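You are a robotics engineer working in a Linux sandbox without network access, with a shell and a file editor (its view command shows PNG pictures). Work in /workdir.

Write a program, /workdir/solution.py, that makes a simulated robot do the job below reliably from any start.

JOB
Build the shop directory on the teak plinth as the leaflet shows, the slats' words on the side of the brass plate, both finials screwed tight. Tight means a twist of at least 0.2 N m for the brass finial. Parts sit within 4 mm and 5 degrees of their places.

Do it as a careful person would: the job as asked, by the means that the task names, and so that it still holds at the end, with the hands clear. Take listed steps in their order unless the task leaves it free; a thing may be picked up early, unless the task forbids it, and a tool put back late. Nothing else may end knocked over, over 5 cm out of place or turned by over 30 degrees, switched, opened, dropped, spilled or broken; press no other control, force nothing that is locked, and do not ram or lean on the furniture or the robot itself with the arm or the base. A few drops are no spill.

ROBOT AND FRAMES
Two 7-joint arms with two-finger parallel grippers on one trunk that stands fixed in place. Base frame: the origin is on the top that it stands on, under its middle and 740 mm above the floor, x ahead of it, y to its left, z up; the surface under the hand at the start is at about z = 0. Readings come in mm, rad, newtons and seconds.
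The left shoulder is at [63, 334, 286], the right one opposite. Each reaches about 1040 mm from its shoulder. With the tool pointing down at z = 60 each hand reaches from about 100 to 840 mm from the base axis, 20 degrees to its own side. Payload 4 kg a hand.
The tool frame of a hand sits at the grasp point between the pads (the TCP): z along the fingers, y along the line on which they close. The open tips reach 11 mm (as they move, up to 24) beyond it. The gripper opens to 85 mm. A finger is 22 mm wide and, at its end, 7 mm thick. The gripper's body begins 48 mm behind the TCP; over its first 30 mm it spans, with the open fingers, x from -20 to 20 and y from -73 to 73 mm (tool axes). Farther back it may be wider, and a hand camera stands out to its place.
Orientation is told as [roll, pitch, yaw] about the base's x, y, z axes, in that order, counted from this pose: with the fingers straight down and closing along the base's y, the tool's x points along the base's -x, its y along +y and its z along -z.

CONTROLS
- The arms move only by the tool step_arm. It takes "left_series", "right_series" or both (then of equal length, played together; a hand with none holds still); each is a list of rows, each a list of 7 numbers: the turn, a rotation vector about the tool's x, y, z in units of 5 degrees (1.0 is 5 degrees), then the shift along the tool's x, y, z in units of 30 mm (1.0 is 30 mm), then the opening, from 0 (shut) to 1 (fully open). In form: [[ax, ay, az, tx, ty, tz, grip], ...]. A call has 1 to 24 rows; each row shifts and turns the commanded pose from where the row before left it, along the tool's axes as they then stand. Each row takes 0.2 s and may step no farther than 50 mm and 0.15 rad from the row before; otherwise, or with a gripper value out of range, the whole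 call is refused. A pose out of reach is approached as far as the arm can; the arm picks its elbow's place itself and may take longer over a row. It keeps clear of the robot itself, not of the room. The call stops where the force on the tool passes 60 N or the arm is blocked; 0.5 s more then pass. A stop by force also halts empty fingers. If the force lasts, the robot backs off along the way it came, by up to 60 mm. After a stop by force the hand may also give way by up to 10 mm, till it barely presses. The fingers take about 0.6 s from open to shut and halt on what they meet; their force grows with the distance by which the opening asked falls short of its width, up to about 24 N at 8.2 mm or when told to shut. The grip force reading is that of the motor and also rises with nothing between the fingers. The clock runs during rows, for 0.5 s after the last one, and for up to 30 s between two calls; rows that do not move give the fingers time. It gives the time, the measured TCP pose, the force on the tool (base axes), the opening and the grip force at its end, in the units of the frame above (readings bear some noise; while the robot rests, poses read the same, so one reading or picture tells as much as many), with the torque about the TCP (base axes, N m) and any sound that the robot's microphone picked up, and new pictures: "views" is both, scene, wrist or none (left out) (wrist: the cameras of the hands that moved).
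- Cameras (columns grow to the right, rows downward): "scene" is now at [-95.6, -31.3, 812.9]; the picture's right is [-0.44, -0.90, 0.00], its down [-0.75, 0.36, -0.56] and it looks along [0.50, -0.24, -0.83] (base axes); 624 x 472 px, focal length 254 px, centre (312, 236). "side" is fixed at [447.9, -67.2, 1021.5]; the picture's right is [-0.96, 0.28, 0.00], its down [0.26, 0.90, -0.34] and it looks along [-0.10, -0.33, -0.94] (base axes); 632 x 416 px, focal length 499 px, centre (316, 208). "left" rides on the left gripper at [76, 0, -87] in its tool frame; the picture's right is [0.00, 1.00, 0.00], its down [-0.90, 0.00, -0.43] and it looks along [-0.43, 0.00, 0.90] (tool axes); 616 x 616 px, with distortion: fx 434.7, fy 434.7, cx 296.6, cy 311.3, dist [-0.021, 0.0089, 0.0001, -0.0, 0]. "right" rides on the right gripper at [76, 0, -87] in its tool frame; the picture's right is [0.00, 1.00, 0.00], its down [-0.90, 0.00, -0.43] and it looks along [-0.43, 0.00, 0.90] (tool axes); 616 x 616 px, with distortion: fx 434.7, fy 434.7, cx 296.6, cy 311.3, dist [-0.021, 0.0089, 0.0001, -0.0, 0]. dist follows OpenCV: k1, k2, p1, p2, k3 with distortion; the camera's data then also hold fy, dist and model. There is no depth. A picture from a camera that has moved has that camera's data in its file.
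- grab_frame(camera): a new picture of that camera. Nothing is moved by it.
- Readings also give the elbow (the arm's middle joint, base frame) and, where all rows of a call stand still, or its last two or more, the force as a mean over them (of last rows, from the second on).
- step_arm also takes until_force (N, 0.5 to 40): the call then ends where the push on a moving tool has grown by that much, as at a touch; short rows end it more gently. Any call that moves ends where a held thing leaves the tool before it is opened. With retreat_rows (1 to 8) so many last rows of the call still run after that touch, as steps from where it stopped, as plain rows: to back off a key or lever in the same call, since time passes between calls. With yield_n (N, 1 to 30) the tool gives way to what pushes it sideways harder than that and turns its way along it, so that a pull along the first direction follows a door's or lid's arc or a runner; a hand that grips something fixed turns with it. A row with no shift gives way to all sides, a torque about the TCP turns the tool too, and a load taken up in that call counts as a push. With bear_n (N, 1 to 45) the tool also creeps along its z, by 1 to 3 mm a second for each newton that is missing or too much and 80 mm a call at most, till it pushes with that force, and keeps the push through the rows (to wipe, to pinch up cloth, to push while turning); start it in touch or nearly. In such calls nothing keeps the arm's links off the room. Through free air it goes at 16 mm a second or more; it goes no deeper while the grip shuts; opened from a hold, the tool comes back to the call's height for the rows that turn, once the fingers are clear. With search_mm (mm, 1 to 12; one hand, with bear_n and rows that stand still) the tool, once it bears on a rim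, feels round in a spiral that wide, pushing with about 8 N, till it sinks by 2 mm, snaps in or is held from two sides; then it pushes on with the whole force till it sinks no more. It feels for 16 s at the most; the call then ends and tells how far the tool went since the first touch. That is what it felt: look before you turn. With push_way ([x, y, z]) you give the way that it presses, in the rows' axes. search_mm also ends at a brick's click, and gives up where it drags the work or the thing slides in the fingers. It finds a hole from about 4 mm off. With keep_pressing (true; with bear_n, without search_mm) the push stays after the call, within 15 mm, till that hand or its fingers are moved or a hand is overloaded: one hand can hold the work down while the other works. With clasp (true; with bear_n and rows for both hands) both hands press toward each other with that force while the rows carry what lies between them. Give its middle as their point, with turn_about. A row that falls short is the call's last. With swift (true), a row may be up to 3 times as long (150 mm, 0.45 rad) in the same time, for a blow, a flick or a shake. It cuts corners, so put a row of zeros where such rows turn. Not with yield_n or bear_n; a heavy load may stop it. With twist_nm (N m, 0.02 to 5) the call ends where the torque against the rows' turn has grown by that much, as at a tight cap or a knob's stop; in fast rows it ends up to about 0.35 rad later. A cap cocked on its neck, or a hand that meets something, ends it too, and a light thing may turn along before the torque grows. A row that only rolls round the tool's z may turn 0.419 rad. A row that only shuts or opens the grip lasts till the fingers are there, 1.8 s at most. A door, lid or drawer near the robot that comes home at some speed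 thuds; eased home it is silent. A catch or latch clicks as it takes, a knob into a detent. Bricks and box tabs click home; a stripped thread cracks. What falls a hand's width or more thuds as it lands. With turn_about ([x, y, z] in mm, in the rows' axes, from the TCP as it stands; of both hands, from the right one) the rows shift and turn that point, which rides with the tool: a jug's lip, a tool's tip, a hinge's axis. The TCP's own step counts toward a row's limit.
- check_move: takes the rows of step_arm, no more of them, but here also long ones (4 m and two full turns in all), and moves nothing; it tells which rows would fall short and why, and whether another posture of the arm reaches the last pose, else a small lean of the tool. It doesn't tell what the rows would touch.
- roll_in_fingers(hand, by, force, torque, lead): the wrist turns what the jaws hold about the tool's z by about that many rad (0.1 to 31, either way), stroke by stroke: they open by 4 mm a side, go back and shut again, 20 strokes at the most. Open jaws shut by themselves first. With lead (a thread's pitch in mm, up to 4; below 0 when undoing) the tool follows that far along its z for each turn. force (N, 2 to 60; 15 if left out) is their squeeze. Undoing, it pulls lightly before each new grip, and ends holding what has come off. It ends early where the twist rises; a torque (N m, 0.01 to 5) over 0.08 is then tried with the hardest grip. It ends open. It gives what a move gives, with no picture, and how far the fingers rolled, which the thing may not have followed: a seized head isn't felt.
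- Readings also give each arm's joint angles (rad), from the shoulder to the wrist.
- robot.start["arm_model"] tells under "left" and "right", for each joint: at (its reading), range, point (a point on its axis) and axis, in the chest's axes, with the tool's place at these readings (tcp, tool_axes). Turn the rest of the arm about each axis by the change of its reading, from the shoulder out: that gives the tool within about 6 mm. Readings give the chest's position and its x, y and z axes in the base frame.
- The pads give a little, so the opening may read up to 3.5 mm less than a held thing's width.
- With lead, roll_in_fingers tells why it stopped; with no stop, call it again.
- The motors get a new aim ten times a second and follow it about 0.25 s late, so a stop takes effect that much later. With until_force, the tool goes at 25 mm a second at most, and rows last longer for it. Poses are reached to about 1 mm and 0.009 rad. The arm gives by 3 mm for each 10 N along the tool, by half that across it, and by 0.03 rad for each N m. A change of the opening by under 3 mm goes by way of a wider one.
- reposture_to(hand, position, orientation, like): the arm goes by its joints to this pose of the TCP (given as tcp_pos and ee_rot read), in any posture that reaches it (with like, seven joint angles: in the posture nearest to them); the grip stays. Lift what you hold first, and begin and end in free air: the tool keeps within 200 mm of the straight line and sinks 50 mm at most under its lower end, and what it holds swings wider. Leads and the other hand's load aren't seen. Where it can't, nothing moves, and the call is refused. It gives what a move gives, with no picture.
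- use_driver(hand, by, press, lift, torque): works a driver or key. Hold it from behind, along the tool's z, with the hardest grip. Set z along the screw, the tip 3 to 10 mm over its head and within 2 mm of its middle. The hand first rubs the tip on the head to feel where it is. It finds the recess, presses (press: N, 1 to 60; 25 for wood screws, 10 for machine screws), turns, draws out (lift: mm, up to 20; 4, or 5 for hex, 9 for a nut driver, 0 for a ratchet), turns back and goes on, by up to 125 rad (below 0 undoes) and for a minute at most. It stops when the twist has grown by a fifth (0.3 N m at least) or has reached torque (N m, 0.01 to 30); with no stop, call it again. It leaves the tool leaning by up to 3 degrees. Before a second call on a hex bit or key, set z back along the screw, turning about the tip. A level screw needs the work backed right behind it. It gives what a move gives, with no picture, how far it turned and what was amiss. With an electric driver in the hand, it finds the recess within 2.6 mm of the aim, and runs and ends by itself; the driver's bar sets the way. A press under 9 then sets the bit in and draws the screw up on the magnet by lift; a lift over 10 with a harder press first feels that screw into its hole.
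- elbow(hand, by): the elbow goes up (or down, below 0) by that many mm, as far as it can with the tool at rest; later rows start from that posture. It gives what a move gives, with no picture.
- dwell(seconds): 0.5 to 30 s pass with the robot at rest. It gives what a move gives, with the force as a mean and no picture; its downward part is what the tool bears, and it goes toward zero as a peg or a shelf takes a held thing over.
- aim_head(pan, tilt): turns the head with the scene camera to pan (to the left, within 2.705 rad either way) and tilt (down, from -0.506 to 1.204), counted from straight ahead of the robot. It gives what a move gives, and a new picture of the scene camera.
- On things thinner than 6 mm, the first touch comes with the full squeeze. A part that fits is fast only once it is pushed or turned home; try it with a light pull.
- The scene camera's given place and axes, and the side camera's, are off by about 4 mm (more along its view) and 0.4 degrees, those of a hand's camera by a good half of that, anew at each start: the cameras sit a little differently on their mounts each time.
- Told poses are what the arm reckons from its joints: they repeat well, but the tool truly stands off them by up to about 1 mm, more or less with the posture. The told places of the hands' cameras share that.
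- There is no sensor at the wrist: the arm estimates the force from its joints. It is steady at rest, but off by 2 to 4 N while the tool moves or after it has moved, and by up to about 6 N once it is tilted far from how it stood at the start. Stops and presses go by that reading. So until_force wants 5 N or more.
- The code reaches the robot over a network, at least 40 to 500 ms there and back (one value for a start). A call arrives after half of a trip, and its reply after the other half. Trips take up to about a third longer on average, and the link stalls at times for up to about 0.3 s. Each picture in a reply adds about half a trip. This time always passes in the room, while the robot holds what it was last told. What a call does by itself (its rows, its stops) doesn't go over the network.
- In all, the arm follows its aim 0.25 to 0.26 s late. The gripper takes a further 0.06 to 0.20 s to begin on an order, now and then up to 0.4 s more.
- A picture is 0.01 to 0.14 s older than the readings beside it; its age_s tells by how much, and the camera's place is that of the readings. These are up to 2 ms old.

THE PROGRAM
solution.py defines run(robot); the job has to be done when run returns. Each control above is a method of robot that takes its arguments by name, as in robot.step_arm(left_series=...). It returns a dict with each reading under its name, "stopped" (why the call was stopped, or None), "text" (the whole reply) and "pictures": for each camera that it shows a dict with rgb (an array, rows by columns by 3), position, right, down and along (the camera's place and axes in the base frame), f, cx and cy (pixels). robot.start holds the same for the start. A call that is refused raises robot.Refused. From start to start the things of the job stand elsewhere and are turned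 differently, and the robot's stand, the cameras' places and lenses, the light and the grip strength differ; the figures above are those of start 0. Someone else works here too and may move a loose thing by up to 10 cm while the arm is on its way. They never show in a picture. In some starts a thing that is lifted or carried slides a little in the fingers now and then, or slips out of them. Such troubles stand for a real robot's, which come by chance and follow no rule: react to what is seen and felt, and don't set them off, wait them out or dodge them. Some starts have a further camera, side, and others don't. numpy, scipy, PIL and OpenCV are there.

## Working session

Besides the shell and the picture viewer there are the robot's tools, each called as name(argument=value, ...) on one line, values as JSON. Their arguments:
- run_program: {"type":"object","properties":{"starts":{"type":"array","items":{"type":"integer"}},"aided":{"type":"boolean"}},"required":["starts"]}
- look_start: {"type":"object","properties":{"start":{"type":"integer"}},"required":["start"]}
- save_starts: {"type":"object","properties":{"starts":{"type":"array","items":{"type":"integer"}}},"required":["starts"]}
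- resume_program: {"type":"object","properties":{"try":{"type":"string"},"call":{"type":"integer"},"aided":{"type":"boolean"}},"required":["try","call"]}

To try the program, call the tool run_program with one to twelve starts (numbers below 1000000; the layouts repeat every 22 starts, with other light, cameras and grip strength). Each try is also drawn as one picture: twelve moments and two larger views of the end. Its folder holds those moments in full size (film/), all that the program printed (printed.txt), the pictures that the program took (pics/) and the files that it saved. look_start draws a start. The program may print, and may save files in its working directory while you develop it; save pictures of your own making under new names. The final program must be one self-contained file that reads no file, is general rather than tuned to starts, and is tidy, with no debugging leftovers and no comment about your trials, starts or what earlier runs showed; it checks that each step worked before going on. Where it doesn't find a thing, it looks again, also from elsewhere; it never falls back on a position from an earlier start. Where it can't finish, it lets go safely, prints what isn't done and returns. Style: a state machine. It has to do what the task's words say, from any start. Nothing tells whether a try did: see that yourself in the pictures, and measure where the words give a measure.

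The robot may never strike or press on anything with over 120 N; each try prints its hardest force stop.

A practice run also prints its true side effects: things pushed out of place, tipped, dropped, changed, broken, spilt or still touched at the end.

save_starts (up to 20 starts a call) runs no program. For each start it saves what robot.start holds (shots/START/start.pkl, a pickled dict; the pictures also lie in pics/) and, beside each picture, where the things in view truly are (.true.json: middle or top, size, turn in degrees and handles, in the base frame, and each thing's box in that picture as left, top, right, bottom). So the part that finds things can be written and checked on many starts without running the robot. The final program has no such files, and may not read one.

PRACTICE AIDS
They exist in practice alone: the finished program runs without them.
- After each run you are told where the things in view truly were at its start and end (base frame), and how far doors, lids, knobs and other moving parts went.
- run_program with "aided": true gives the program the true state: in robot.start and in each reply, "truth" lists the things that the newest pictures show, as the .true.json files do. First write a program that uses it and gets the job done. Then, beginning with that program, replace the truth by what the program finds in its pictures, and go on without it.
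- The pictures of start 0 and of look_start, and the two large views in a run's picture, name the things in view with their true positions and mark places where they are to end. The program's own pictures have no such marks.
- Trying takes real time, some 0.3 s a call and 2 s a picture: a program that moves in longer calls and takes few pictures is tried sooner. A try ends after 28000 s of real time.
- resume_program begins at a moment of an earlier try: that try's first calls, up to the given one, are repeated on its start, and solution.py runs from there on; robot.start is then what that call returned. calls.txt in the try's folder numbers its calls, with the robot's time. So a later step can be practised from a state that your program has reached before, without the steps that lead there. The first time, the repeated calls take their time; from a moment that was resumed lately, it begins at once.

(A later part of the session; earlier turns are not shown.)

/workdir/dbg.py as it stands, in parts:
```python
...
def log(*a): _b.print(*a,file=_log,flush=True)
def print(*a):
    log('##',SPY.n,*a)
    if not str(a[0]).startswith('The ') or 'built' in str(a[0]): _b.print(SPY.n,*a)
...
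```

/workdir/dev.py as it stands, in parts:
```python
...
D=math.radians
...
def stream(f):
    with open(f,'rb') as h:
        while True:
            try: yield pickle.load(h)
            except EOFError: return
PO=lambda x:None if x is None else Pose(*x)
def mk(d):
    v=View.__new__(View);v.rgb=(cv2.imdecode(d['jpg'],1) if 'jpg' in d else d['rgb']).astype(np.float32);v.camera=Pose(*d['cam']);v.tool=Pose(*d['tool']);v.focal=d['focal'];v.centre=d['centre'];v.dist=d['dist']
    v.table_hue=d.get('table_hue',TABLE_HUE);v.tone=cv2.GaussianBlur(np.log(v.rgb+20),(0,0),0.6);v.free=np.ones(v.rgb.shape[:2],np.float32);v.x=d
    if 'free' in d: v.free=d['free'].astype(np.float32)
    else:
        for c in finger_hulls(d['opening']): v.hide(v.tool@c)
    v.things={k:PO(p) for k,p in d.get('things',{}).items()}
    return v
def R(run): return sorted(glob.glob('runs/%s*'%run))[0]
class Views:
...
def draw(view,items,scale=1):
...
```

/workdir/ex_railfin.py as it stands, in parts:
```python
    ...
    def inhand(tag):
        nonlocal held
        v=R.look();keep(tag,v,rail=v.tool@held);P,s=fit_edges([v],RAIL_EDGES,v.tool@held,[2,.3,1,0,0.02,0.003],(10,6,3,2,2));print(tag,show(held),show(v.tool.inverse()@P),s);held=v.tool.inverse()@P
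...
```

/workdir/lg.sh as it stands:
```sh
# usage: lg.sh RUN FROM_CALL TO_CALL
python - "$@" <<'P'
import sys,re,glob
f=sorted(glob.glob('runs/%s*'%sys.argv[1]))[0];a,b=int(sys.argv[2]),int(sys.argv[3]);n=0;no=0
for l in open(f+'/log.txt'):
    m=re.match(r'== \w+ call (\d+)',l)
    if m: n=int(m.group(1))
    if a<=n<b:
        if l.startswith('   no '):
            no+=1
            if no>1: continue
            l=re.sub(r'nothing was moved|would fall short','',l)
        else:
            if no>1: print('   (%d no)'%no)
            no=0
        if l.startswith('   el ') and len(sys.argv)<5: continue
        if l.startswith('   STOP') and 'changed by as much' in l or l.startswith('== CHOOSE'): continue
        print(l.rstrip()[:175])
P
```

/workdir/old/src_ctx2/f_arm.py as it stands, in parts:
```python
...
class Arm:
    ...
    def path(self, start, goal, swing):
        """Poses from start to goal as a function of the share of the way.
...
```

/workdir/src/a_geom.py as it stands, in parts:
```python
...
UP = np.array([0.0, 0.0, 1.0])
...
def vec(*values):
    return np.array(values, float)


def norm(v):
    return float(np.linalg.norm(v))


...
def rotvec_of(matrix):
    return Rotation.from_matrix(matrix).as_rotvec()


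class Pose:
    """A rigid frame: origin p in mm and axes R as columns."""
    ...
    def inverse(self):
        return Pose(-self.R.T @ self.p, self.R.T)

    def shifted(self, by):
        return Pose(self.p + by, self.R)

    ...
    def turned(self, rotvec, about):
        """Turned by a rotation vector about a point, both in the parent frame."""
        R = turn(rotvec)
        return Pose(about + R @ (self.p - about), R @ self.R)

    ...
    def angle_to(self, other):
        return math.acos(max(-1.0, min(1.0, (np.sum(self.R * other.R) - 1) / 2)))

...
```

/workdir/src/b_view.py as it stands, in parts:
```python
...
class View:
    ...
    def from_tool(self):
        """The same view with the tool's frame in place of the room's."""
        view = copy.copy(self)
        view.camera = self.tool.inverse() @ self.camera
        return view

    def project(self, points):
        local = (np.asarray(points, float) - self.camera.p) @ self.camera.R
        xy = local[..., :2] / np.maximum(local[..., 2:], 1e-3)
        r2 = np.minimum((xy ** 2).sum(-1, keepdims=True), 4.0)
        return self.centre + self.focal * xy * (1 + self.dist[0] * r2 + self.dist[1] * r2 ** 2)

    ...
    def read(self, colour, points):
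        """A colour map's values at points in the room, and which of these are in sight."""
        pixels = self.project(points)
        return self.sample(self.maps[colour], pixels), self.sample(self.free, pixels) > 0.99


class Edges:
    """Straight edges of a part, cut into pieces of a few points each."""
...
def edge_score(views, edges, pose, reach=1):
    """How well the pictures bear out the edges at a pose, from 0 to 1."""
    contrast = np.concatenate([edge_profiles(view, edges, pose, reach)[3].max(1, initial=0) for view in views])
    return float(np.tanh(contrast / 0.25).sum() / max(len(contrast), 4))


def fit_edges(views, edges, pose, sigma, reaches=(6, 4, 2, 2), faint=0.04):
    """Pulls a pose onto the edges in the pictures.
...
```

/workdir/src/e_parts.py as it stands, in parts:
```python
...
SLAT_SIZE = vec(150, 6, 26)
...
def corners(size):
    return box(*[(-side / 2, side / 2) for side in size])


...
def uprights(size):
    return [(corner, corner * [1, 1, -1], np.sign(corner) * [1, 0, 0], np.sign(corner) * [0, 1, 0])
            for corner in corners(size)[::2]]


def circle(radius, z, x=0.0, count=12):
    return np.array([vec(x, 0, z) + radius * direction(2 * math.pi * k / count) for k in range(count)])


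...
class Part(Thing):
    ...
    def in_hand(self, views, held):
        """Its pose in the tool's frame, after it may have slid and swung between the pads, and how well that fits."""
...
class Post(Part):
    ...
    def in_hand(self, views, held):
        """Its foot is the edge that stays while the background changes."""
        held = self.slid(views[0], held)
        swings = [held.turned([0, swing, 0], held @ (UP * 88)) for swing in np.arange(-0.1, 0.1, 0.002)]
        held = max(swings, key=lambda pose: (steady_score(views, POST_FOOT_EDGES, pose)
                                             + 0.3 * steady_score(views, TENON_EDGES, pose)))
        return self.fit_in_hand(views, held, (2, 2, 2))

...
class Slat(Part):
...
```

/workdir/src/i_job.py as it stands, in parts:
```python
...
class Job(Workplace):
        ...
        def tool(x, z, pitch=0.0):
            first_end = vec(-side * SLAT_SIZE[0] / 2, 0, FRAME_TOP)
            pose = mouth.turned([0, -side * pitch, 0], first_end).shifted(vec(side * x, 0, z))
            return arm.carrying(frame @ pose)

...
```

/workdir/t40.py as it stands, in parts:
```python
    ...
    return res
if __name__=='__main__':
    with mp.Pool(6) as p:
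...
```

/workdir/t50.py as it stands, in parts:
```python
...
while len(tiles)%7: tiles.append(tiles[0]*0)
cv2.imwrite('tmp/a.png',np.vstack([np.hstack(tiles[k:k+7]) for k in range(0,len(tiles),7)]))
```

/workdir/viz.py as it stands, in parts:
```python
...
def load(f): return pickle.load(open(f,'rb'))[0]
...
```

```bash
cd /workdir && cat > t52.py <<'P'
from dev import *
for r in sorted(glob.glob('runs/%s*'%sys.argv[1])):
    D_=list(stream(r+'/views.pkl'));L=open(r+'/log.txt').read().split('\n')
    for i,d in enumerate(D_):
        if d['state']=='FIT' and d['load'] and 'slat' in d['load']:
            v=mk(d);s=Slat(d['load'].split()[0]);held=PO(d['held']);h,share=s.in_hand([v.from_tool()],held);P=v.tool@h
            t=min([t for t in d['truth'] if t['name']=='name slat'],key=lambda t:norm(P.p-t['centre']))
            k=[j for j,l in enumerate(L) if l.startswith('   view %d '%i)][0]
            nxt=[l for l in L[k:k+16] if l.startswith('   push') or 'Trouble' in l][:3]
            res=' '.join(re.search(r'short (\S+)',l).group(1) if 'short ' in l else 'X' for l in nxt)
            sw=math.degrees(rotvec_of(held.R.T@h.R)[1])
            if abs(sw)>1 or 'X' in res or len(sys.argv)>2: print(r[5:],i,d['load'],'share %.2f swing %.1f'%(share,sw),'d',(held.inverse()@h).p.round(1),'err',(P.R.T@(P.p-t['centre'])).round(1),'true tilt',t.get('tilt'),'est %.1f'%math.degrees(P.tilt),'|',res)
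P
python t52.py '02[25]'
```

```text
022_start0 39 yellow slat share 0.93 swing -1.5 d [ 0.4 -0.1  0.5] err [-0.  -0.   2.4] true tilt 2 est 1.5 | 0.2 0.7
022_start1 57 white slat share 0.88 swing -1.5 d [ 0.6 -0.   3.6] err [ 0.7 -0.2  3.6] true tilt 0 est 1.5 | -0.3 5.4
022_start2 69 black slat share 1.00 swing -2.9 d [-0.   0.  -1.7] err [-0.8 -0.3  1.6] true tilt 4 est 2.9 | -0.3 1.6
022_start21 48 white slat share 1.00 swing -2.9 d [1.6 0.1 0.9] err [0.5 1.3 4.1] true tilt 4 est 3.0 | 0.2 4.7
022_start30 77 yellow slat share 0.88 swing 2.3 d [ 0.   0.3 -0.8] err [ 0.6 -0.4  2.7] true tilt 4 est 2.3 | -0.5 -0.5
022_start30 104 white slat share 0.94 swing -1.7 d [1.4 0.  3. ] err [ 0.3 -0.4  3.2] true tilt 0 est 1.4 | 0.1 4.6
022_start43 51 white slat share 1.00 swing -3.0 d [1.7 0.1 2.2] err [1.1 0.1 5.4] true tilt 4 est 3.0 | 0.2 5.0
022_start5 45 green slat share 0.95 swing -2.3 d [ 0.4  0.  -1.6] err [-1.3 -0.3  0.7] true tilt 3 est 2.5 | 0.0 1.4
022_start5 51 white slat share 0.92 swing -2.6 d [1.5 0.  1. ] err [-0.6 -0.1  4.5] true tilt 4 est 2.6 | -0.0 3.8
022_start9 27 blue slat share 1.00 swing -2.2 d [ 0.2  0.  -1.8] err [-2.1 -0.1 -0.1] true tilt 3 est 2.3 | -0.2 0.5
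022_start9 45 green slat share 0.97 swing -4.5 d [ 1.1 -0.1 -1.6] err [-1.1  0.4  2.6] true tilt 6 est 4.7 | -0.1 2.9
022_start9 54 white slat share 0.97 swing -2.6 d [ 1.1 -0.   1.5] err [-0.4 -0.1  4.2] true tilt 4 est 2.7 | -0.1 4.3
022_start9 63 red slat share 1.00 swing -1.7 d [ 0.6 -0.1  0. ] err [-1.1 -0.3  2.4] true tilt 3 est 1.5 | -0.7 2.2
025_start14 72 white slat share 0.95 swing -3.7 d [ 0.8 -0.   0.1] err [ 0.5 -0.6  4.6] true tilt 5 est 3.7 | -0.2 4.0
025_start14 104 red slat share 0.97 swing 2.1 d [-0.2  0.1 -2.3] err [0.5 0.6 1.7] true tilt 3 est 2.1 | 0.2 2.5
025_start25 41 yellow slat share 0.94 swing -1.9 d [-0.2  0.2 -1.3] err [-1.2 -0.6  1.2] true tilt 3 est 2.0 | -0.1 -0.7
025_start25 56 white slat share 0.94 swing 1.1 d [1.  0.1 4.6] err [ 0.3 -0.1  3.8] true tilt 0 est 1.3 | 0.2 4.3
025_start25 71 black slat share 1.00 swing -1.1 d [ 0.7  0.2 -0.1] err [-1.3 -0.1  1.9] true tilt 2 est 1.2 | -0.0 1.8
025_start26 50 white slat share 0.82 swing -8.2 d [-5.2  0.2 10.8] err [ 3.2  0.3 10.8] true tilt 0 est 8.1 | 0.4 6.7 X
025_start30 29 blue slat share 0.97 swing -2.5 d [-0.2 -0.1 -2.7] err [-1.  -0.   0.5] true tilt 3 est 2.4 | -0.3 1.0
025_start30 50 white slat share 0.94 swing -1.8 d [ 1.3 -0.1  3.1] err [ 1.  -0.2  3.1] true tilt 0 est 1.7 | -0.4 4.6
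025_start34 41 yellow slat share 0.92 swing -2.5 d [1.  0.1 0.4] err [-0.3 -0.4  3.8] true tilt 4 est 2.5 | 0.2 0.7
025_start34 56 green slat share 0.95 swing 1.5 d [-0.1 -0.  -0.8] err [0.5 0.1 1.2] true tilt 2 est 1.3 | 0.6 1.6
025_start34 71 red slat share 0.97 swing 2.8 d [-0.2 -0.  -0.8] err [0.2 0.4 2.3] true tilt 4 est 2.6 | 0.2 2.3
025_start35 53 white slat share 0.89 swing -1.5 d [1.9 0.  3.5] err [0.9 0.3 4. ] true tilt 0 est 1.1 | -0.7 5.1
025_start35 68 black slat share 1.00 swing -1.6 d [ 0.  -0.  -1.8] err [-1.   0.4 -0.4] true tilt 2 est 1.8 | 0.4 0.6
025_start39 44 green slat share 0.81 swing 14.9 d [-1.4 -0.1 15.2] err [ 0.3 -0.2 14.9] true tilt 0 est 14.7 | X 5.0
025_start42 70 black slat share 0.47 swing 4.0 d [ 0.7 -0.  -0.2] err [-51.   -0.5  51.3] true tilt 84 est 3.9 | -0.1 0.1
025_start54 29 blue slat share 0.97 swing -3.3 d [ 0.5 -0.1 -0.9] err [-1.1 -0.4  2.8] true tilt 4 est 3.3 | 0.6 0.8
025_start54 58 red slat share 0.91 swing 1.6 d [-1.7  0.4  4.2] err [-0.9  0.5  6.9] true tilt 3 est 1.4 | -0.1 6.4 X
025_start54 64 red slat share 0.86 swing 3.4 d [-3.9  0.3  4.7] err [-4.1  0.2  4.2] true tilt 0 est 3.5 | -0.3 18.3 X
025_start54 70 red slat share 0.86 swing 2.4 d [-3.1  0.3  3.9] err [-3.   0.9  3.4] true tilt 0 est 2.5 | 0.6 14.3 X
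```

```bash
cd /workdir && cat > t53.py <<'P'
from dev import *
ims=[]
for r,i in eval(sys.argv[1]):
    v=Views(r)[i];d=v.x;s=Slat(d['load'].split()[0]);held=PO(d['held']);h,share=s.in_hand([v.from_tool()],held)
    im=draw(v,[(s.held_edges,v.tool@h)],1)
    for uv in v.project(v.tool@held@corners(SLAT_SIZE)): cv2.circle(im,tuple(np.round(uv).astype(int).tolist()),2,(0,0,255),-1)
    cv2.putText(im,'%s %d'%(r[4:],i),(190,20),0,.6,(0,255,255),2);ims.append(cv2.resize(im[:,180:440],None,fx=1.25,fy=1.25))
cv2.imwrite('tmp/a.png',np.hstack(ims))
P
python t53.py "[('025_start26',50),('025_start39',44),('025_start54',64),('025_start54',58),('022_start43',51),('025_start42',70)]"
```

```text
(no output)
```

View /workdir/tmp/a.png

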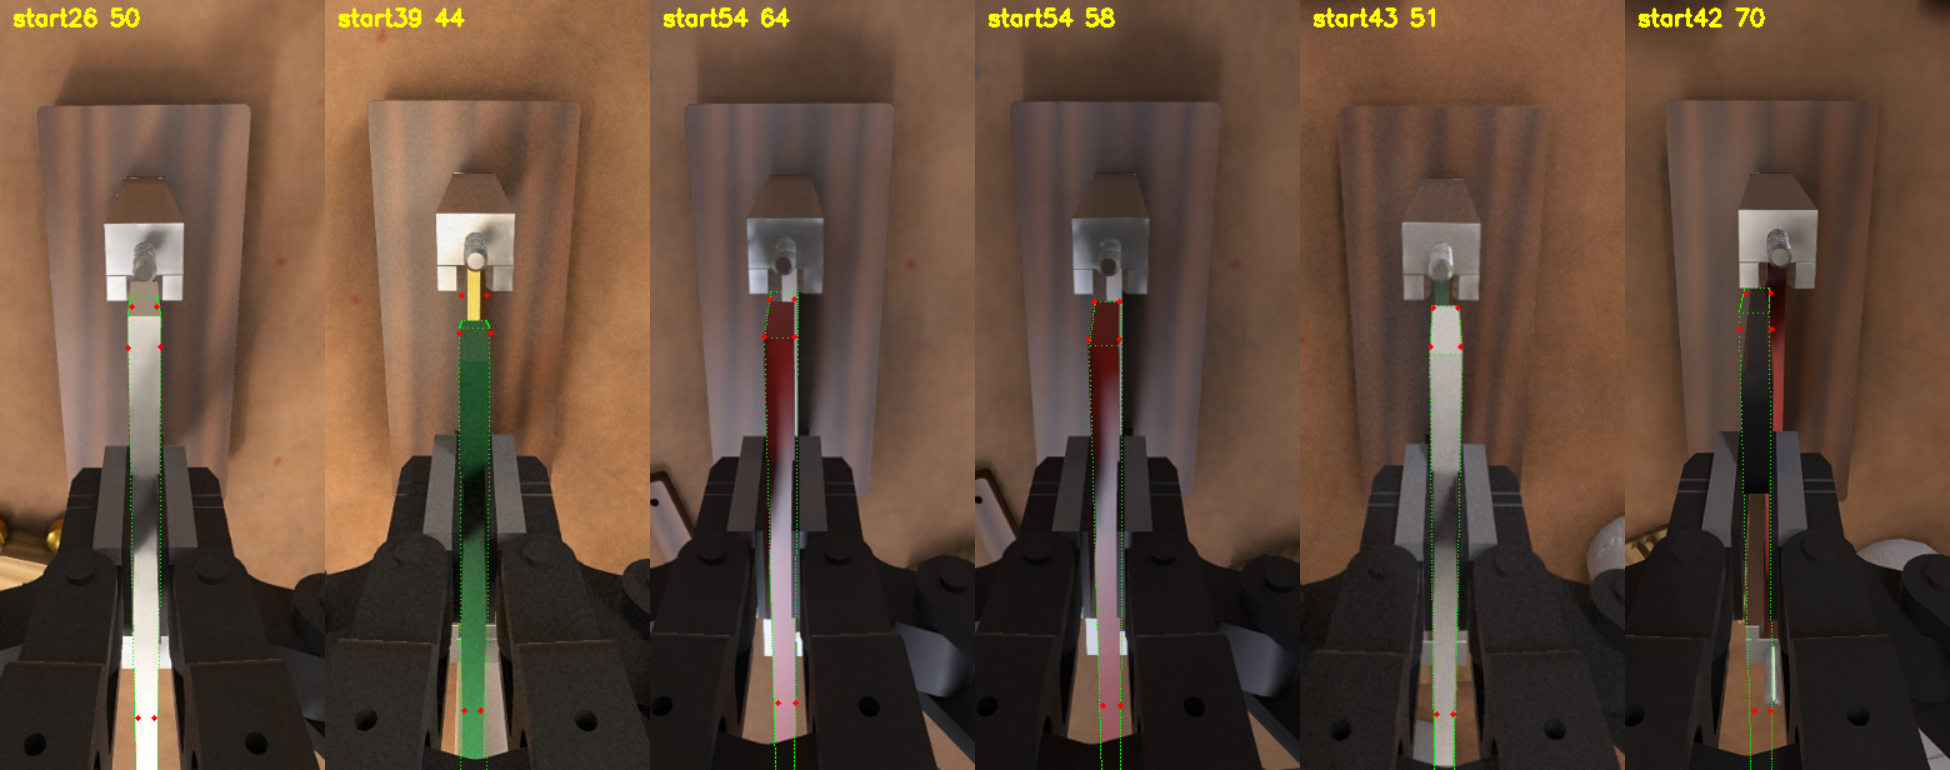

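```bash
cd /workdir && cat > t54.py <<'P'
from dev import *
import os
C=[]
for r in sorted(glob.glob('runs/0[12][1-9]*')):
    if not os.path.exists(r+'/views.pkl'): continue
    for i,d in enumerate(stream(r+'/views.pkl')):
        if d.get('state')=='FIT' and d.get('load') and d.get('truth') and 'table_hue' in d and ('slat' in d['load'] or 'rail' in d['load']):
            d['run']=r[5:];d['i']=i;C.append(d)
pickle.dump(C,open('tmp/inhand.pkl','wb'))
small=[]
for d in C:
    T=Pose(*d['tool']);P=T@PO(d['held']);nm='name slat' if 'slat' in d['load'] else 'top rail'
    ts=[t for t in d['truth'] if t['name']==nm]
    if not ts: continue
    t=min(ts,key=lambda t:norm(P.p-t['centre']));e=T.R.T@(t['centre']-P.p);tilt=t.get('tilt') or 0
    ez=e[2]-(36*math.sin(D(tilt)) if 'slat' in nm else 0)
    if abs(e[0])>2.5 or abs(ez)>2.5 or tilt>6: print(d['run'],d['i'],d['load'],'tool dx %.1f dz %.1f (less swing %.1f) tilt %d'%(e[0],e[2],ez,tilt))
    elif 'slat' in nm: small.append((e[0],e[1],ez,tilt))
s=np.array(small);print(len(C),len(s),s.mean(0),s.std(0),np.bincount(s[:,3].astype(int)))
P
python t54.py; sh lg.sh 025_start42 470 560 | grep -v "^   view\|hop" | cut -c1-150 | head -40
```

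```text
017_start5 31 blue slat tool dx -2.0 dz 4.7 (less swing 4.1) tilt 1
017_start5 32 blue slat tool dx 0.4 dz 3.9 (less swing 3.3) tilt 1
017_start5 33 blue slat tool dx -4.2 dz 6.0 (less swing 5.4) tilt 1
017_start5 34 blue slat tool dx -0.4 dz 3.6 (less swing 3.0) tilt 1
019_start13 85 top rail tool dx -3.3 dz -10.3 (less swing -10.3) tilt 0
019_start13 86 top rail tool dx -2.9 dz -0.4 (less swing -0.4) tilt 0
019_start13 87 top rail tool dx -3.4 dz 0.9 (less swing 0.9) tilt 1
019_start13 88 top rail tool dx -1.5 dz 0.1 (less swing 0.1) tilt 7
019_start13 93 top rail tool dx -6.1 dz -7.4 (less swing -7.4) tilt 0
019_start13 94 top rail tool dx -5.5 dz 1.2 (less swing 1.2) tilt 1
019_start13 95 top rail tool dx -6.2 dz 0.8 (less swing 0.8) tilt 1
019_start13 96 top rail tool dx -7.2 dz 0.5 (less swing 0.5) tilt 1
019_start13 97 top rail tool dx -6.7 dz 1.5 (less swing 1.5) tilt 1
019_start13 98 top rail tool dx -7.0 dz 1.4 (less swing 1.4) tilt 0
025_start26 50 white slat tool dx 6.8 dz 0.4 (less swing 0.4) tilt 0
025_start26 61 red slat tool dx -5.1 dz 0.0 (less swing 0.0) tilt 0
025_start29 93 top rail tool dx 0.6 dz 3.8 (less swing 3.8) tilt 0
025_start34 77 black slat tool dx 1.1 dz 12.4 (less swing 11.8) tilt 1
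025_start39 44 green slat tool dx -5.5 dz -0.8 (less swing -0.8) tilt 0
025_start42 70 black slat tool dx 48.0 dz 54.9 (less swing 19.1) tilt 84
025_start54 98 top rail tool dx 0.9 dz 0.3 (less swing 0.3) tilt 180
248 190 [ 0.73 -0.01  0.12  0.6 ] [0.7  0.45 0.54 1.35] [154   4   7   8  14   2   1]
== LOCATE call 506 t=959 cpu=24 black slat
   TEXT 507 left hand out of reach, approached as far as the arm can: row 1
  fit black slat [ 335.6 -186.2   13. ] y-67.6 t0.0 +z m0.90 from [ 335. -185.   13.] y-67.5 t0.0 +z TRUE d[-0.4 -0.2  0. ] y-68 t0
   read black slat True [ 335.6 -186.2   13. ] y-67.6 t0.0 +z
== PLAN call 522 t=994 cpu=24 black slat
== FIT call 523 t=994 cpu=24 black slat
  pick right black slat grasp [36.  0. 23.] lean0
   push 530 [ 349.4 -219.9   35.5] short -0.5 F [-0.5 -1.4 -0.1]
  picked 532 5.9
   load share 1.00 d [-0.5  0.   1.1] [ 0.   0.8 -0.1]
   frame d [ 0.1 -0.9 -0.2]
   push 538 [ 342.1 -409.6  210.9] short -0.2 F [-0.5  0.   0. ]
   push 539 [ 342.9 -409.4  204.3] short 1.6 F [-1.9 -0.4  3.2]
== LOCATE call 541 t=1030 cpu=25 black slat
  fit black slat [ 313.9 -388.   182. ] y-36.9 t0.0 +z m0.89 from [ 313.5 -386.8  182. ] y-37.0 t0.0 +z TRUE d[-0.1  0.   0. ] y-37 t0
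## 549 The black slat is in place.
== LOCATE call 549 t=1044 cpu=25 top rail
   TEXT 558 right hand out of reach, approached as far as the arm can: row 1
  fit top rail [ 458.1 -648.3    7. ] y127.2 t0.0 +z m0.77 from [ 458.8 -648.6    7. ] y127.5 t0.0 +z TRUE d[ 0.1 -0.3  0. ] y-53 t0
```

```bash
cd /workdir && grep -n "view 70 " runs/025_start42/log.txt; sh lg.sh 025_start42 440 506 | grep -v "^   view\|hop" | cut -c1-150 | head -40;  sh lg.sh 025_start34 500 600 | grep -A12 "FIT.*black" | cut -c1-150 | head -20
```

```text
543:   view 70 call 432 right [ 343.3 -407.4  263.7] lean1 roll-22
== PLAN call 459 t=873 cpu=23 black slat
== REGRASP call 459 t=873 cpu=23 black slat
   no 461 right hand : row 9, 10, 11 (row 9: the arm would meet the robot's body; short by 31.0 mm and 0.175 rad; another posture of the arm reaches t
   (5 no)
  pick right black slat grasp [-33.6 -22.9  -0. ] lean20
   push 476 [ 431.8 -265.7   26. ] short 0.2 F [0.4 0.2 1.8]
  picked 478 25.9
   REFUSED 480 reposture_to it found no way there; nothing moved
  put left [ 335. -185.   13.] y-67.5 t0.0 +z lean0
   REFUSED 500 reposture_to it found no way there; nothing moved
   TEXT 503 left hand out of reach, approached as far as the arm can: row 1
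   push 504 [ 352.6 -228.2   37.2] short 1.4 F [-0.2 -0.3  3. ]
== FIT call 530 t=940 cpu=25 black slat
  pick right black slat grasp [36.  0. 23.] lean0
   view 76 call 533 right [186.5 -68.6 104.1] lean0 roll-104
   push 536 [187.3 -68.1  44.2] short 0.2 F [-1.3  0.5 -1.5]
  picked 538 5.7
   view 77 call 544 right [ 333.5 -426.2  264.7] lean0 roll-54
   load share 0.91 d [ -0.1   0.1 -13.8] [-0.1  0.  -0.1]
   frame d [-0.3  0.3 -0. ]
   push 547 [ 334.1 -425.8  226.6] short 0.2 F [ 1.   0.3 -0.3]
   push 548 [ 334.1 -425.9  217.5] short -0.5 F [-0.7 -0.6 -0.1]
== LOCATE call 550 t=977 cpu=25 black slat
   TEXT 555 right hand out of reach, approached as far as the arm can: row 1
   view 78 call 556 right [ 267.4 -409.9  310.7] lean26 roll-105
```

```bash
cd /workdir && sed -n 535,575p runs/025_start42/log.txt | grep -v "^   el" | cut -c1-170
```

```text
   push 424 [232.3 -66.8  43.5] short -0.5 F [0.3 0.2 0. ] 
  picked 426 5.9
   view 70 call 432 right [ 343.3 -407.4  263.7] lean1 roll-22
   load share 0.47 d [ 0.7 -0.  -0.2] [0.1 4.  0.3]
   frame d [ 0.1 -2.9 -0.2]
   push 435 [ 339.6 -409.9  214.3] short -0.1 F [2.5 4.6 2.4] 
   push 436 [ 339.9 -409.9  206.1] short 0.1 F [3.  4.7 1.6] 
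== LOCATE call 438 t=835 cpu=20 black slat
   view 71 call 444 right [ 277.9 -433.7  311. ] lean26 roll-71
   view 72 call 447 right [ 294.6 -382.6  313.4] lean8 roll-0
  fit black slat [ 398.6 -269.     3. ] y5.8 t0.0 -y m0.81 from [ 313.5 -386.8  182. ] y-37.0 t0.0 +z TRUE d[-0.4  0.   0. ] y-174 t90
   view 73 call 451 right [ 411.3 -286.9  149.3] lean6 roll-59
   TEXT 457 right hand out of reach, approached as far as the arm can: row 1
   view 74 call 459 right [ 385.7 -250.7  149.4] lean6 roll105
  fit black slat [ 399.  -269.3    3. ] y5.9 t0.0 -y m0.88 from [ 398.6 -269.     3. ] y5.8 t0.0 -y TRUE d[ 0.  -0.3  0. ] y-174 t90
   read black slat True [ 399.  -269.3    3. ] y-174.1 t0.0 -y
== PLAN call 459 t=873 cpu=23 black slat
== REGRASP call 459 t=873 cpu=23 black slat
```

```bash
cd /workdir && cat > t55.py <<'P'
from dev import *
C=[d for d in pickle.load(open('tmp/inhand.pkl','rb')) if 'slat' in d['load'] and not d['run'].startswith('017')]
END=Edges([((x,-2.2,z),(x,2.2,z),(x/75,0,0)) for x in(-75,75) for z in(-13,13)],1.5)
UPS=Edges(uprights(SLAT_SIZE),6)
def LONG(t,piece): return Edges([((-75,y*t/2,z),(75,y*t/2,z),(0,0,z/13)) for y in(-1,1) for z in(-13,13)],piece)
ALL=LONG(6,3)
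def cand(views,held,P):
    seeds=[held]+[held.shifted(vec(x,0,0)) for x in(-9,-6,-3,3,6,9)]+[held.shifted(UP*z) for z in(4,8,12)]+[held.turned([0,-a,0],UP*17) for a in np.r_[0.06,np.arange(0.12,1.65,0.1)]]
    fits=[]
    for s in seeds:
        p,sh=fit_edges(views,P['E'],s,P['sig'],(5,3,2,2))
        pad=(p@(held.inverse()@(UP*17)))-UP*17
        sc=edge_score(views,ALL,p)+P['we']*edge_score(views,END,p)-P['wx']*min(8,norm(pad))-P['ws']*min(.2,held.angle_to(p))
        fits.append((sc,p,sh))
    return max(fits,key=lambda f:f[0])[1:]
def ev(f,verbose=False):
    E=[];t0=time.time()
    for d in C:
        if 'v' not in d: d['v']=mk(d)
        v=d['v'];held=PO(d['held']);h,sh=f([v.from_tool()],held);P=v.tool@h;N=v.tool@held
        t=min([t for t in d['truth'] if t['name']=='name slat'],key=lambda t:norm(N.p-t['centre']))
        e=v.tool.R.T@(P.p-t['centre'])+vec(.73,0,.12);sw=-math.degrees(rotvec_of(h.R@held.R.T)[1]);es=sw-(t.get('tilt') or 0)
        E.append((e[0],e[2],es,sh))
        if verbose and (abs(e[0])>2 or abs(e[2])>3.5 or abs(es)>3 or sh<.7): print('  ',d['run'],d['i'],d['load'],'ex %.1f ez %.1f swing %.1f true %s share %.2f'%(e[0],e[2],sw,t.get('tilt'),sh))
    E=np.array(E);c=np.clip(E[:,:3],-8,8);print('mean',c.mean(0),'rms',np.sqrt((c**2).mean(0)),'bad',(abs(E[:,:3])>[2,3.5,3]).sum(0),len(E),'t %.2f'%((time.time()-t0)/len(E)),flush=True)
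if __name__=='__main__':
    s=Slat('red')
    print('nominal');ev(lambda v,h:(h,1))
    print('old');ev(s.in_hand)
    for piece,sz in((3,.3),(12,.3),(25,.5)):
        P=dict(E=LONG(6,piece)+END+UPS,sig=(1.5,.3,sz,.004,.02,.004),we=1,wx=.015,ws=.5);print(piece,sz);ev(lambda v,h:cand(v,h,P),piece==12)
P
time python t55.py
```

```text
nominal
mean [-0.   -0.39 -0.59] rms [1.18 1.46 1.53] bad [ 4  5 16] 191 t 0.01
old
mean [ 0.2  -1.26 -0.65] rms [1.12 2.27 2.61] bad [ 5 18 31] 191 t 0.02
3 0.3
mean [ 1.84 -0.44 -0.54] rms [3.85 1.47 2.26] bad [53  5 29] 191 t 0.13
12 0.3
   019_start13 45 green slat ex 7.5 ez -1.3 swing 1.6 true 0 share 0.56
   019_start13 58 white slat ex 7.3 ez 0.3 swing 1.6 true 0 share 0.61
   019_start9 88 blue slat ex 6.6 ez 0.4 swing 0.4 true 0 share 0.60
   021_start1 56 blue slat ex 7.6 ez 0.5 swing 0.6 true 0 share 0.63
   021_start1 68 yellow slat ex 7.7 ez 0.1 swing 0.1 true 0 share 0.68
   021_start1 86 white slat ex 0.4 ez 0.4 swing 0.0 true 0 share 0.53
   021_start1 95 red slat ex 7.8 ez 0.7 swing 0.6 true 0 share 0.84
   021_start28 33 blue slat ex 6.5 ez -0.6 swing 0.6 true 0 share 0.61
   021_start28 47 yellow slat ex 6.7 ez -2.7 swing -0.1 true 3 share 0.61
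   021_start30 177 white slat ex -0.1 ez 0.4 swing 0.0 true 0 share 0.69
   021_start32 56 white slat ex 6.7 ez 0.7 swing 1.3 true 0 share 0.94
   021_start38 45 green slat ex -0.2 ez -3.3 swing -2.3 true 4 share 1.00
   021_start38 52 white slat ex 7.4 ez 0.5 swing 0.3 true 0 share 0.65
   021_start38 69 black slat ex 0.5 ez -3.4 swing -2.5 true 4 share 1.00
   021_start40 55 white slat ex 6.7 ez 0.3 swing 1.8 true 0 share 0.89
   021_start43 78 white slat ex 5.9 ez -0.2 swing 1.8 true 0 share 0.89
   021_start43 100 black slat ex 9.9 ez -2.9 swing -2.4 true 5 share 0.72
   021_start9 88 blue slat ex 7.3 ez -3.1 swing 0.4 true 4 share 0.53
   022_start0 39 yellow slat ex 7.1 ez -1.8 swing 0.8 true 2 share 0.63
   022_start0 45 green slat ex 6.8 ez 0.7 swing 1.1 true 0 share 0.63
   022_start1 30 blue slat ex 7.7 ez 0.1 swing 0.7 true 0 share 0.68
   022_start1 39 yellow slat ex 8.0 ez 0.3 swing 0.6 true 0 share 0.75
   022_start1 48 green slat ex 7.8 ez 0.2 swing -0.5 true 0 share 0.63
   022_start1 57 white slat ex 7.8 ez 0.2 swing -0.0 true 0 share 0.74
   022_start11 39 yellow slat ex 7.0 ez 0.5 swing 1.3 true 0 share 0.60
   022_start2 42 yellow slat ex 5.5 ez 0.3 swing 1.4 true 0 share 0.83
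   022_start2 54 white slat ex 6.8 ez 0.1 swing 2.3 true 0 share 0.67
   022_start2 69 black slat ex 5.8 ez -3.2 swing 2.4 true 4 share 0.83
   022_start21 27 blue slat ex 7.7 ez 0.0 swing 0.1 true 0 share 0.72
   022_start21 42 green slat ex 8.0 ez 0.4 swing 1.0 true 0 share 0.72
   022_start21 48 white slat ex 6.8 ez -3.1 swing 0.1 true 4 share 0.61
   022_start28 29 blue slat ex 8.3 ez 0.3 swing -1.7 true 0 share 0.56
   022_start28 38 yellow slat ex 7.5 ez 0.3 swing -0.4 true 0 share 0.78
   022_start28 44 green slat ex 7.2 ez 0.2 swing -0.4 true 0 share 0.67
   022_start30 77 yellow slat ex 9.8 ez -3.4 swing -3.1 true 4 share 0.44
   022_start30 104 white slat ex 6.8 ez -0.1 swing 0.9 true 0 share 0.68
   022_start37 51 white slat ex 9.8 ez 0.3 swing -3.0 true 0 share 0.67
   022_start43 51 white slat ex 8.1 ez -3.1 swing -0.1 true 4 share 0.67
   022_start5 39 yellow slat ex 6.9 ez 0.8 swing 0.4 true 0 share 0.74
   022_start5 45 green slat ex 9.1 ez -2.2 swing -3.0 true 3 share 0.68
   022_start5 51 white slat ex 9.2 ez -3.4 swing -3.6 true 4 share 0.75
   022_start5 60 red slat ex 9.8 ez -0.1 swing -3.6 true 0 share 0.79
   022_start9 27 blue slat ex 6.3 ez -1.5 swing 0.7 true 3 share 0.79
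   022_start9 36 yellow slat ex 7.0 ez 0.5 swing 0.2 true 0 share 0.68
   022_start9 45 green slat ex 6.0 ez -4.0 swing 1.4 true 6 share 0.84
   022_start9 54 white slat ex 7.5 ez -2.6 swing -0.7 true 4 share 0.68
   022_start9 63 red slat ex 6.9 ez -2.3 swing 0.5 true 3 share 0.74
   022_start9 72 black slat ex 6.4 ez 0.3 swing 1.8 true 0 share 0.79
   025_start14 50 green slat ex 6.3 ez 0.3 swing 1.7 true 0 share 0.79
   025_start14 72 white slat ex 0.8 ez -4.4 swing -3.5 true 5 share 1.00
   025_start14 104 red slat ex 0.8 ez -3.9 swing -1.7 true 3 share 1.00
   025_start25 41 yellow slat ex -0.5 ez -2.3 swing -1.3 true 3 share 0.82
   025_start29 56 white slat ex 6.5 ez 0.1 swing 1.3 true 0 share 0.63
   025_start30 29 blue slat ex 0.4 ez -3.0 swing -2.1 true 3 share 1.00
   025_start30 50 white slat ex 8.1 ez 0.0 swing -0.1 true 0 share 0.63
   025_start34 41 yellow slat ex 0.0 ez -3.3 swing -2.3 true 4 share 1.00
   025_start34 56 green slat ex 0.3 ez -1.9 swing -1.2 true 2 share 1.00
   025_start34 71 red slat ex 0.2 ez -3.0 swing -0.5 true 4 share 0.89
   025_start34 77 black slat ex 3.2 ez -12.3 swing 1.7 true 1 share 0.81
   025_start35 47 green slat ex -0.5 ez -1.6 swing -1.0 true 2 share 1.00
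   025_start35 53 white slat ex 10.2 ez -0.4 swing -3.3 true 0 share 0.75
   025_start35 68 black slat ex 0.2 ez -1.3 swing -1.3 true 2 share 1.00
   025_start39 29 blue slat ex 6.7 ez 0.1 swing 0.1 true 0 share 0.56
   025_start39 55 green slat ex 7.2 ez -1.9 swing 1.3 true 0 share 0.67
   025_start39 61 white slat ex 6.6 ez 0.3 swing 1.6 true 0 share 0.72
   025_start42 38 yellow slat ex 8.3 ez 0.4 swing -0.5 true 0 share 0.74
   025_start42 50 white slat ex 6.9 ez 0.8 swing 1.0 true 0 share 0.78
   025_start42 70 black slat ex -40.0 ez -54.8 swing 1.1 true 84 share 0.56
   025_start54 29 blue slat ex 7.0 ez -3.5 swing -0.3 true 4 share 0.63
   025_start54 58 red slat ex 0.2 ez -2.5 swing -2.0 true 3 share 0.94
mean [ 1.94 -0.48 -0.42] rms [3.92 1.52 2.11] bad [56  5 26] 191 t 0.10
25 0.5
mean [ 1.8  -0.51 -0.47] rms [3.8  1.52 2.17] bad [52  5 29] 191 t 0.09
real	1m9.880s
user	1m8.769s
sys	0m1.148s
```

```bash
cd /workdir && wc -l src/*.py && cat build.sh ed.py lg.sh
```

```text
   145 src/a_geom.py
   242 src/b_view.py
    81 src/c_hand.py
   122 src/d_find.py
   480 src/e_parts.py
   112 src/f_room.py
   329 src/g_arm.py
   452 src/h_work.py
   304 src/i_job.py
  2267 total
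# usage: build.sh [extra files...]
cat src/*.py dbg.py "$@" > solution.py; python -m py_compile solution.py
def sub(f,a,b,n=1):
    f='src/'+[x for x in __import__('os').listdir('src') if x.startswith(f)][0] if len(f)==1 else f
    s=open(f).read()
    assert s.count(a)>=1,(f,'missing',a[:60])
    assert n==0 or s.count(a)==n,(f,'count',s.count(a),a[:60])
    open(f,'w').write(s.replace(a,b))
def between(f,a,b,new):
    f='src/'+[x for x in __import__('os').listdir('src') if x.startswith(f)][0] if len(f)==1 else f
    s=open(f).read();assert s.count(a)==1,(f,s.count(a),a);i=s.index(a);j=s.index(b,i+1) if b else len(s)
    open(f,'w').write(s[:i]+new+s[j:])
# usage: lg.sh RUN FROM_CALL TO_CALL
python - "$@" <<'P'
import sys,re,glob
f=sorted(glob.glob('runs/%s*'%sys.argv[1]))[0];a,b=int(sys.argv[2]),int(sys.argv[3]);n=0;no=0
for l in open(f+'/log.txt'):
    m=re.match(r'== \w+ call (\d+)',l)
    if m: n=int(m.group(1))
    if a<=n<b:
        if l.startswith('   no '):
            no+=1
            if no>1: continue
            l=re.sub(r'nothing was moved|would fall short','',l)
        else:
            if no>1: print('   (%d no)'%no)
            no=0
        if l.startswith('   el ') and len(sys.argv)<5: continue
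        if l.startswith('   STOP') and 'changed by as much' in l or l.startswith('== CHOOSE'): continue
        print(l.rstrip()[:175])
P
```

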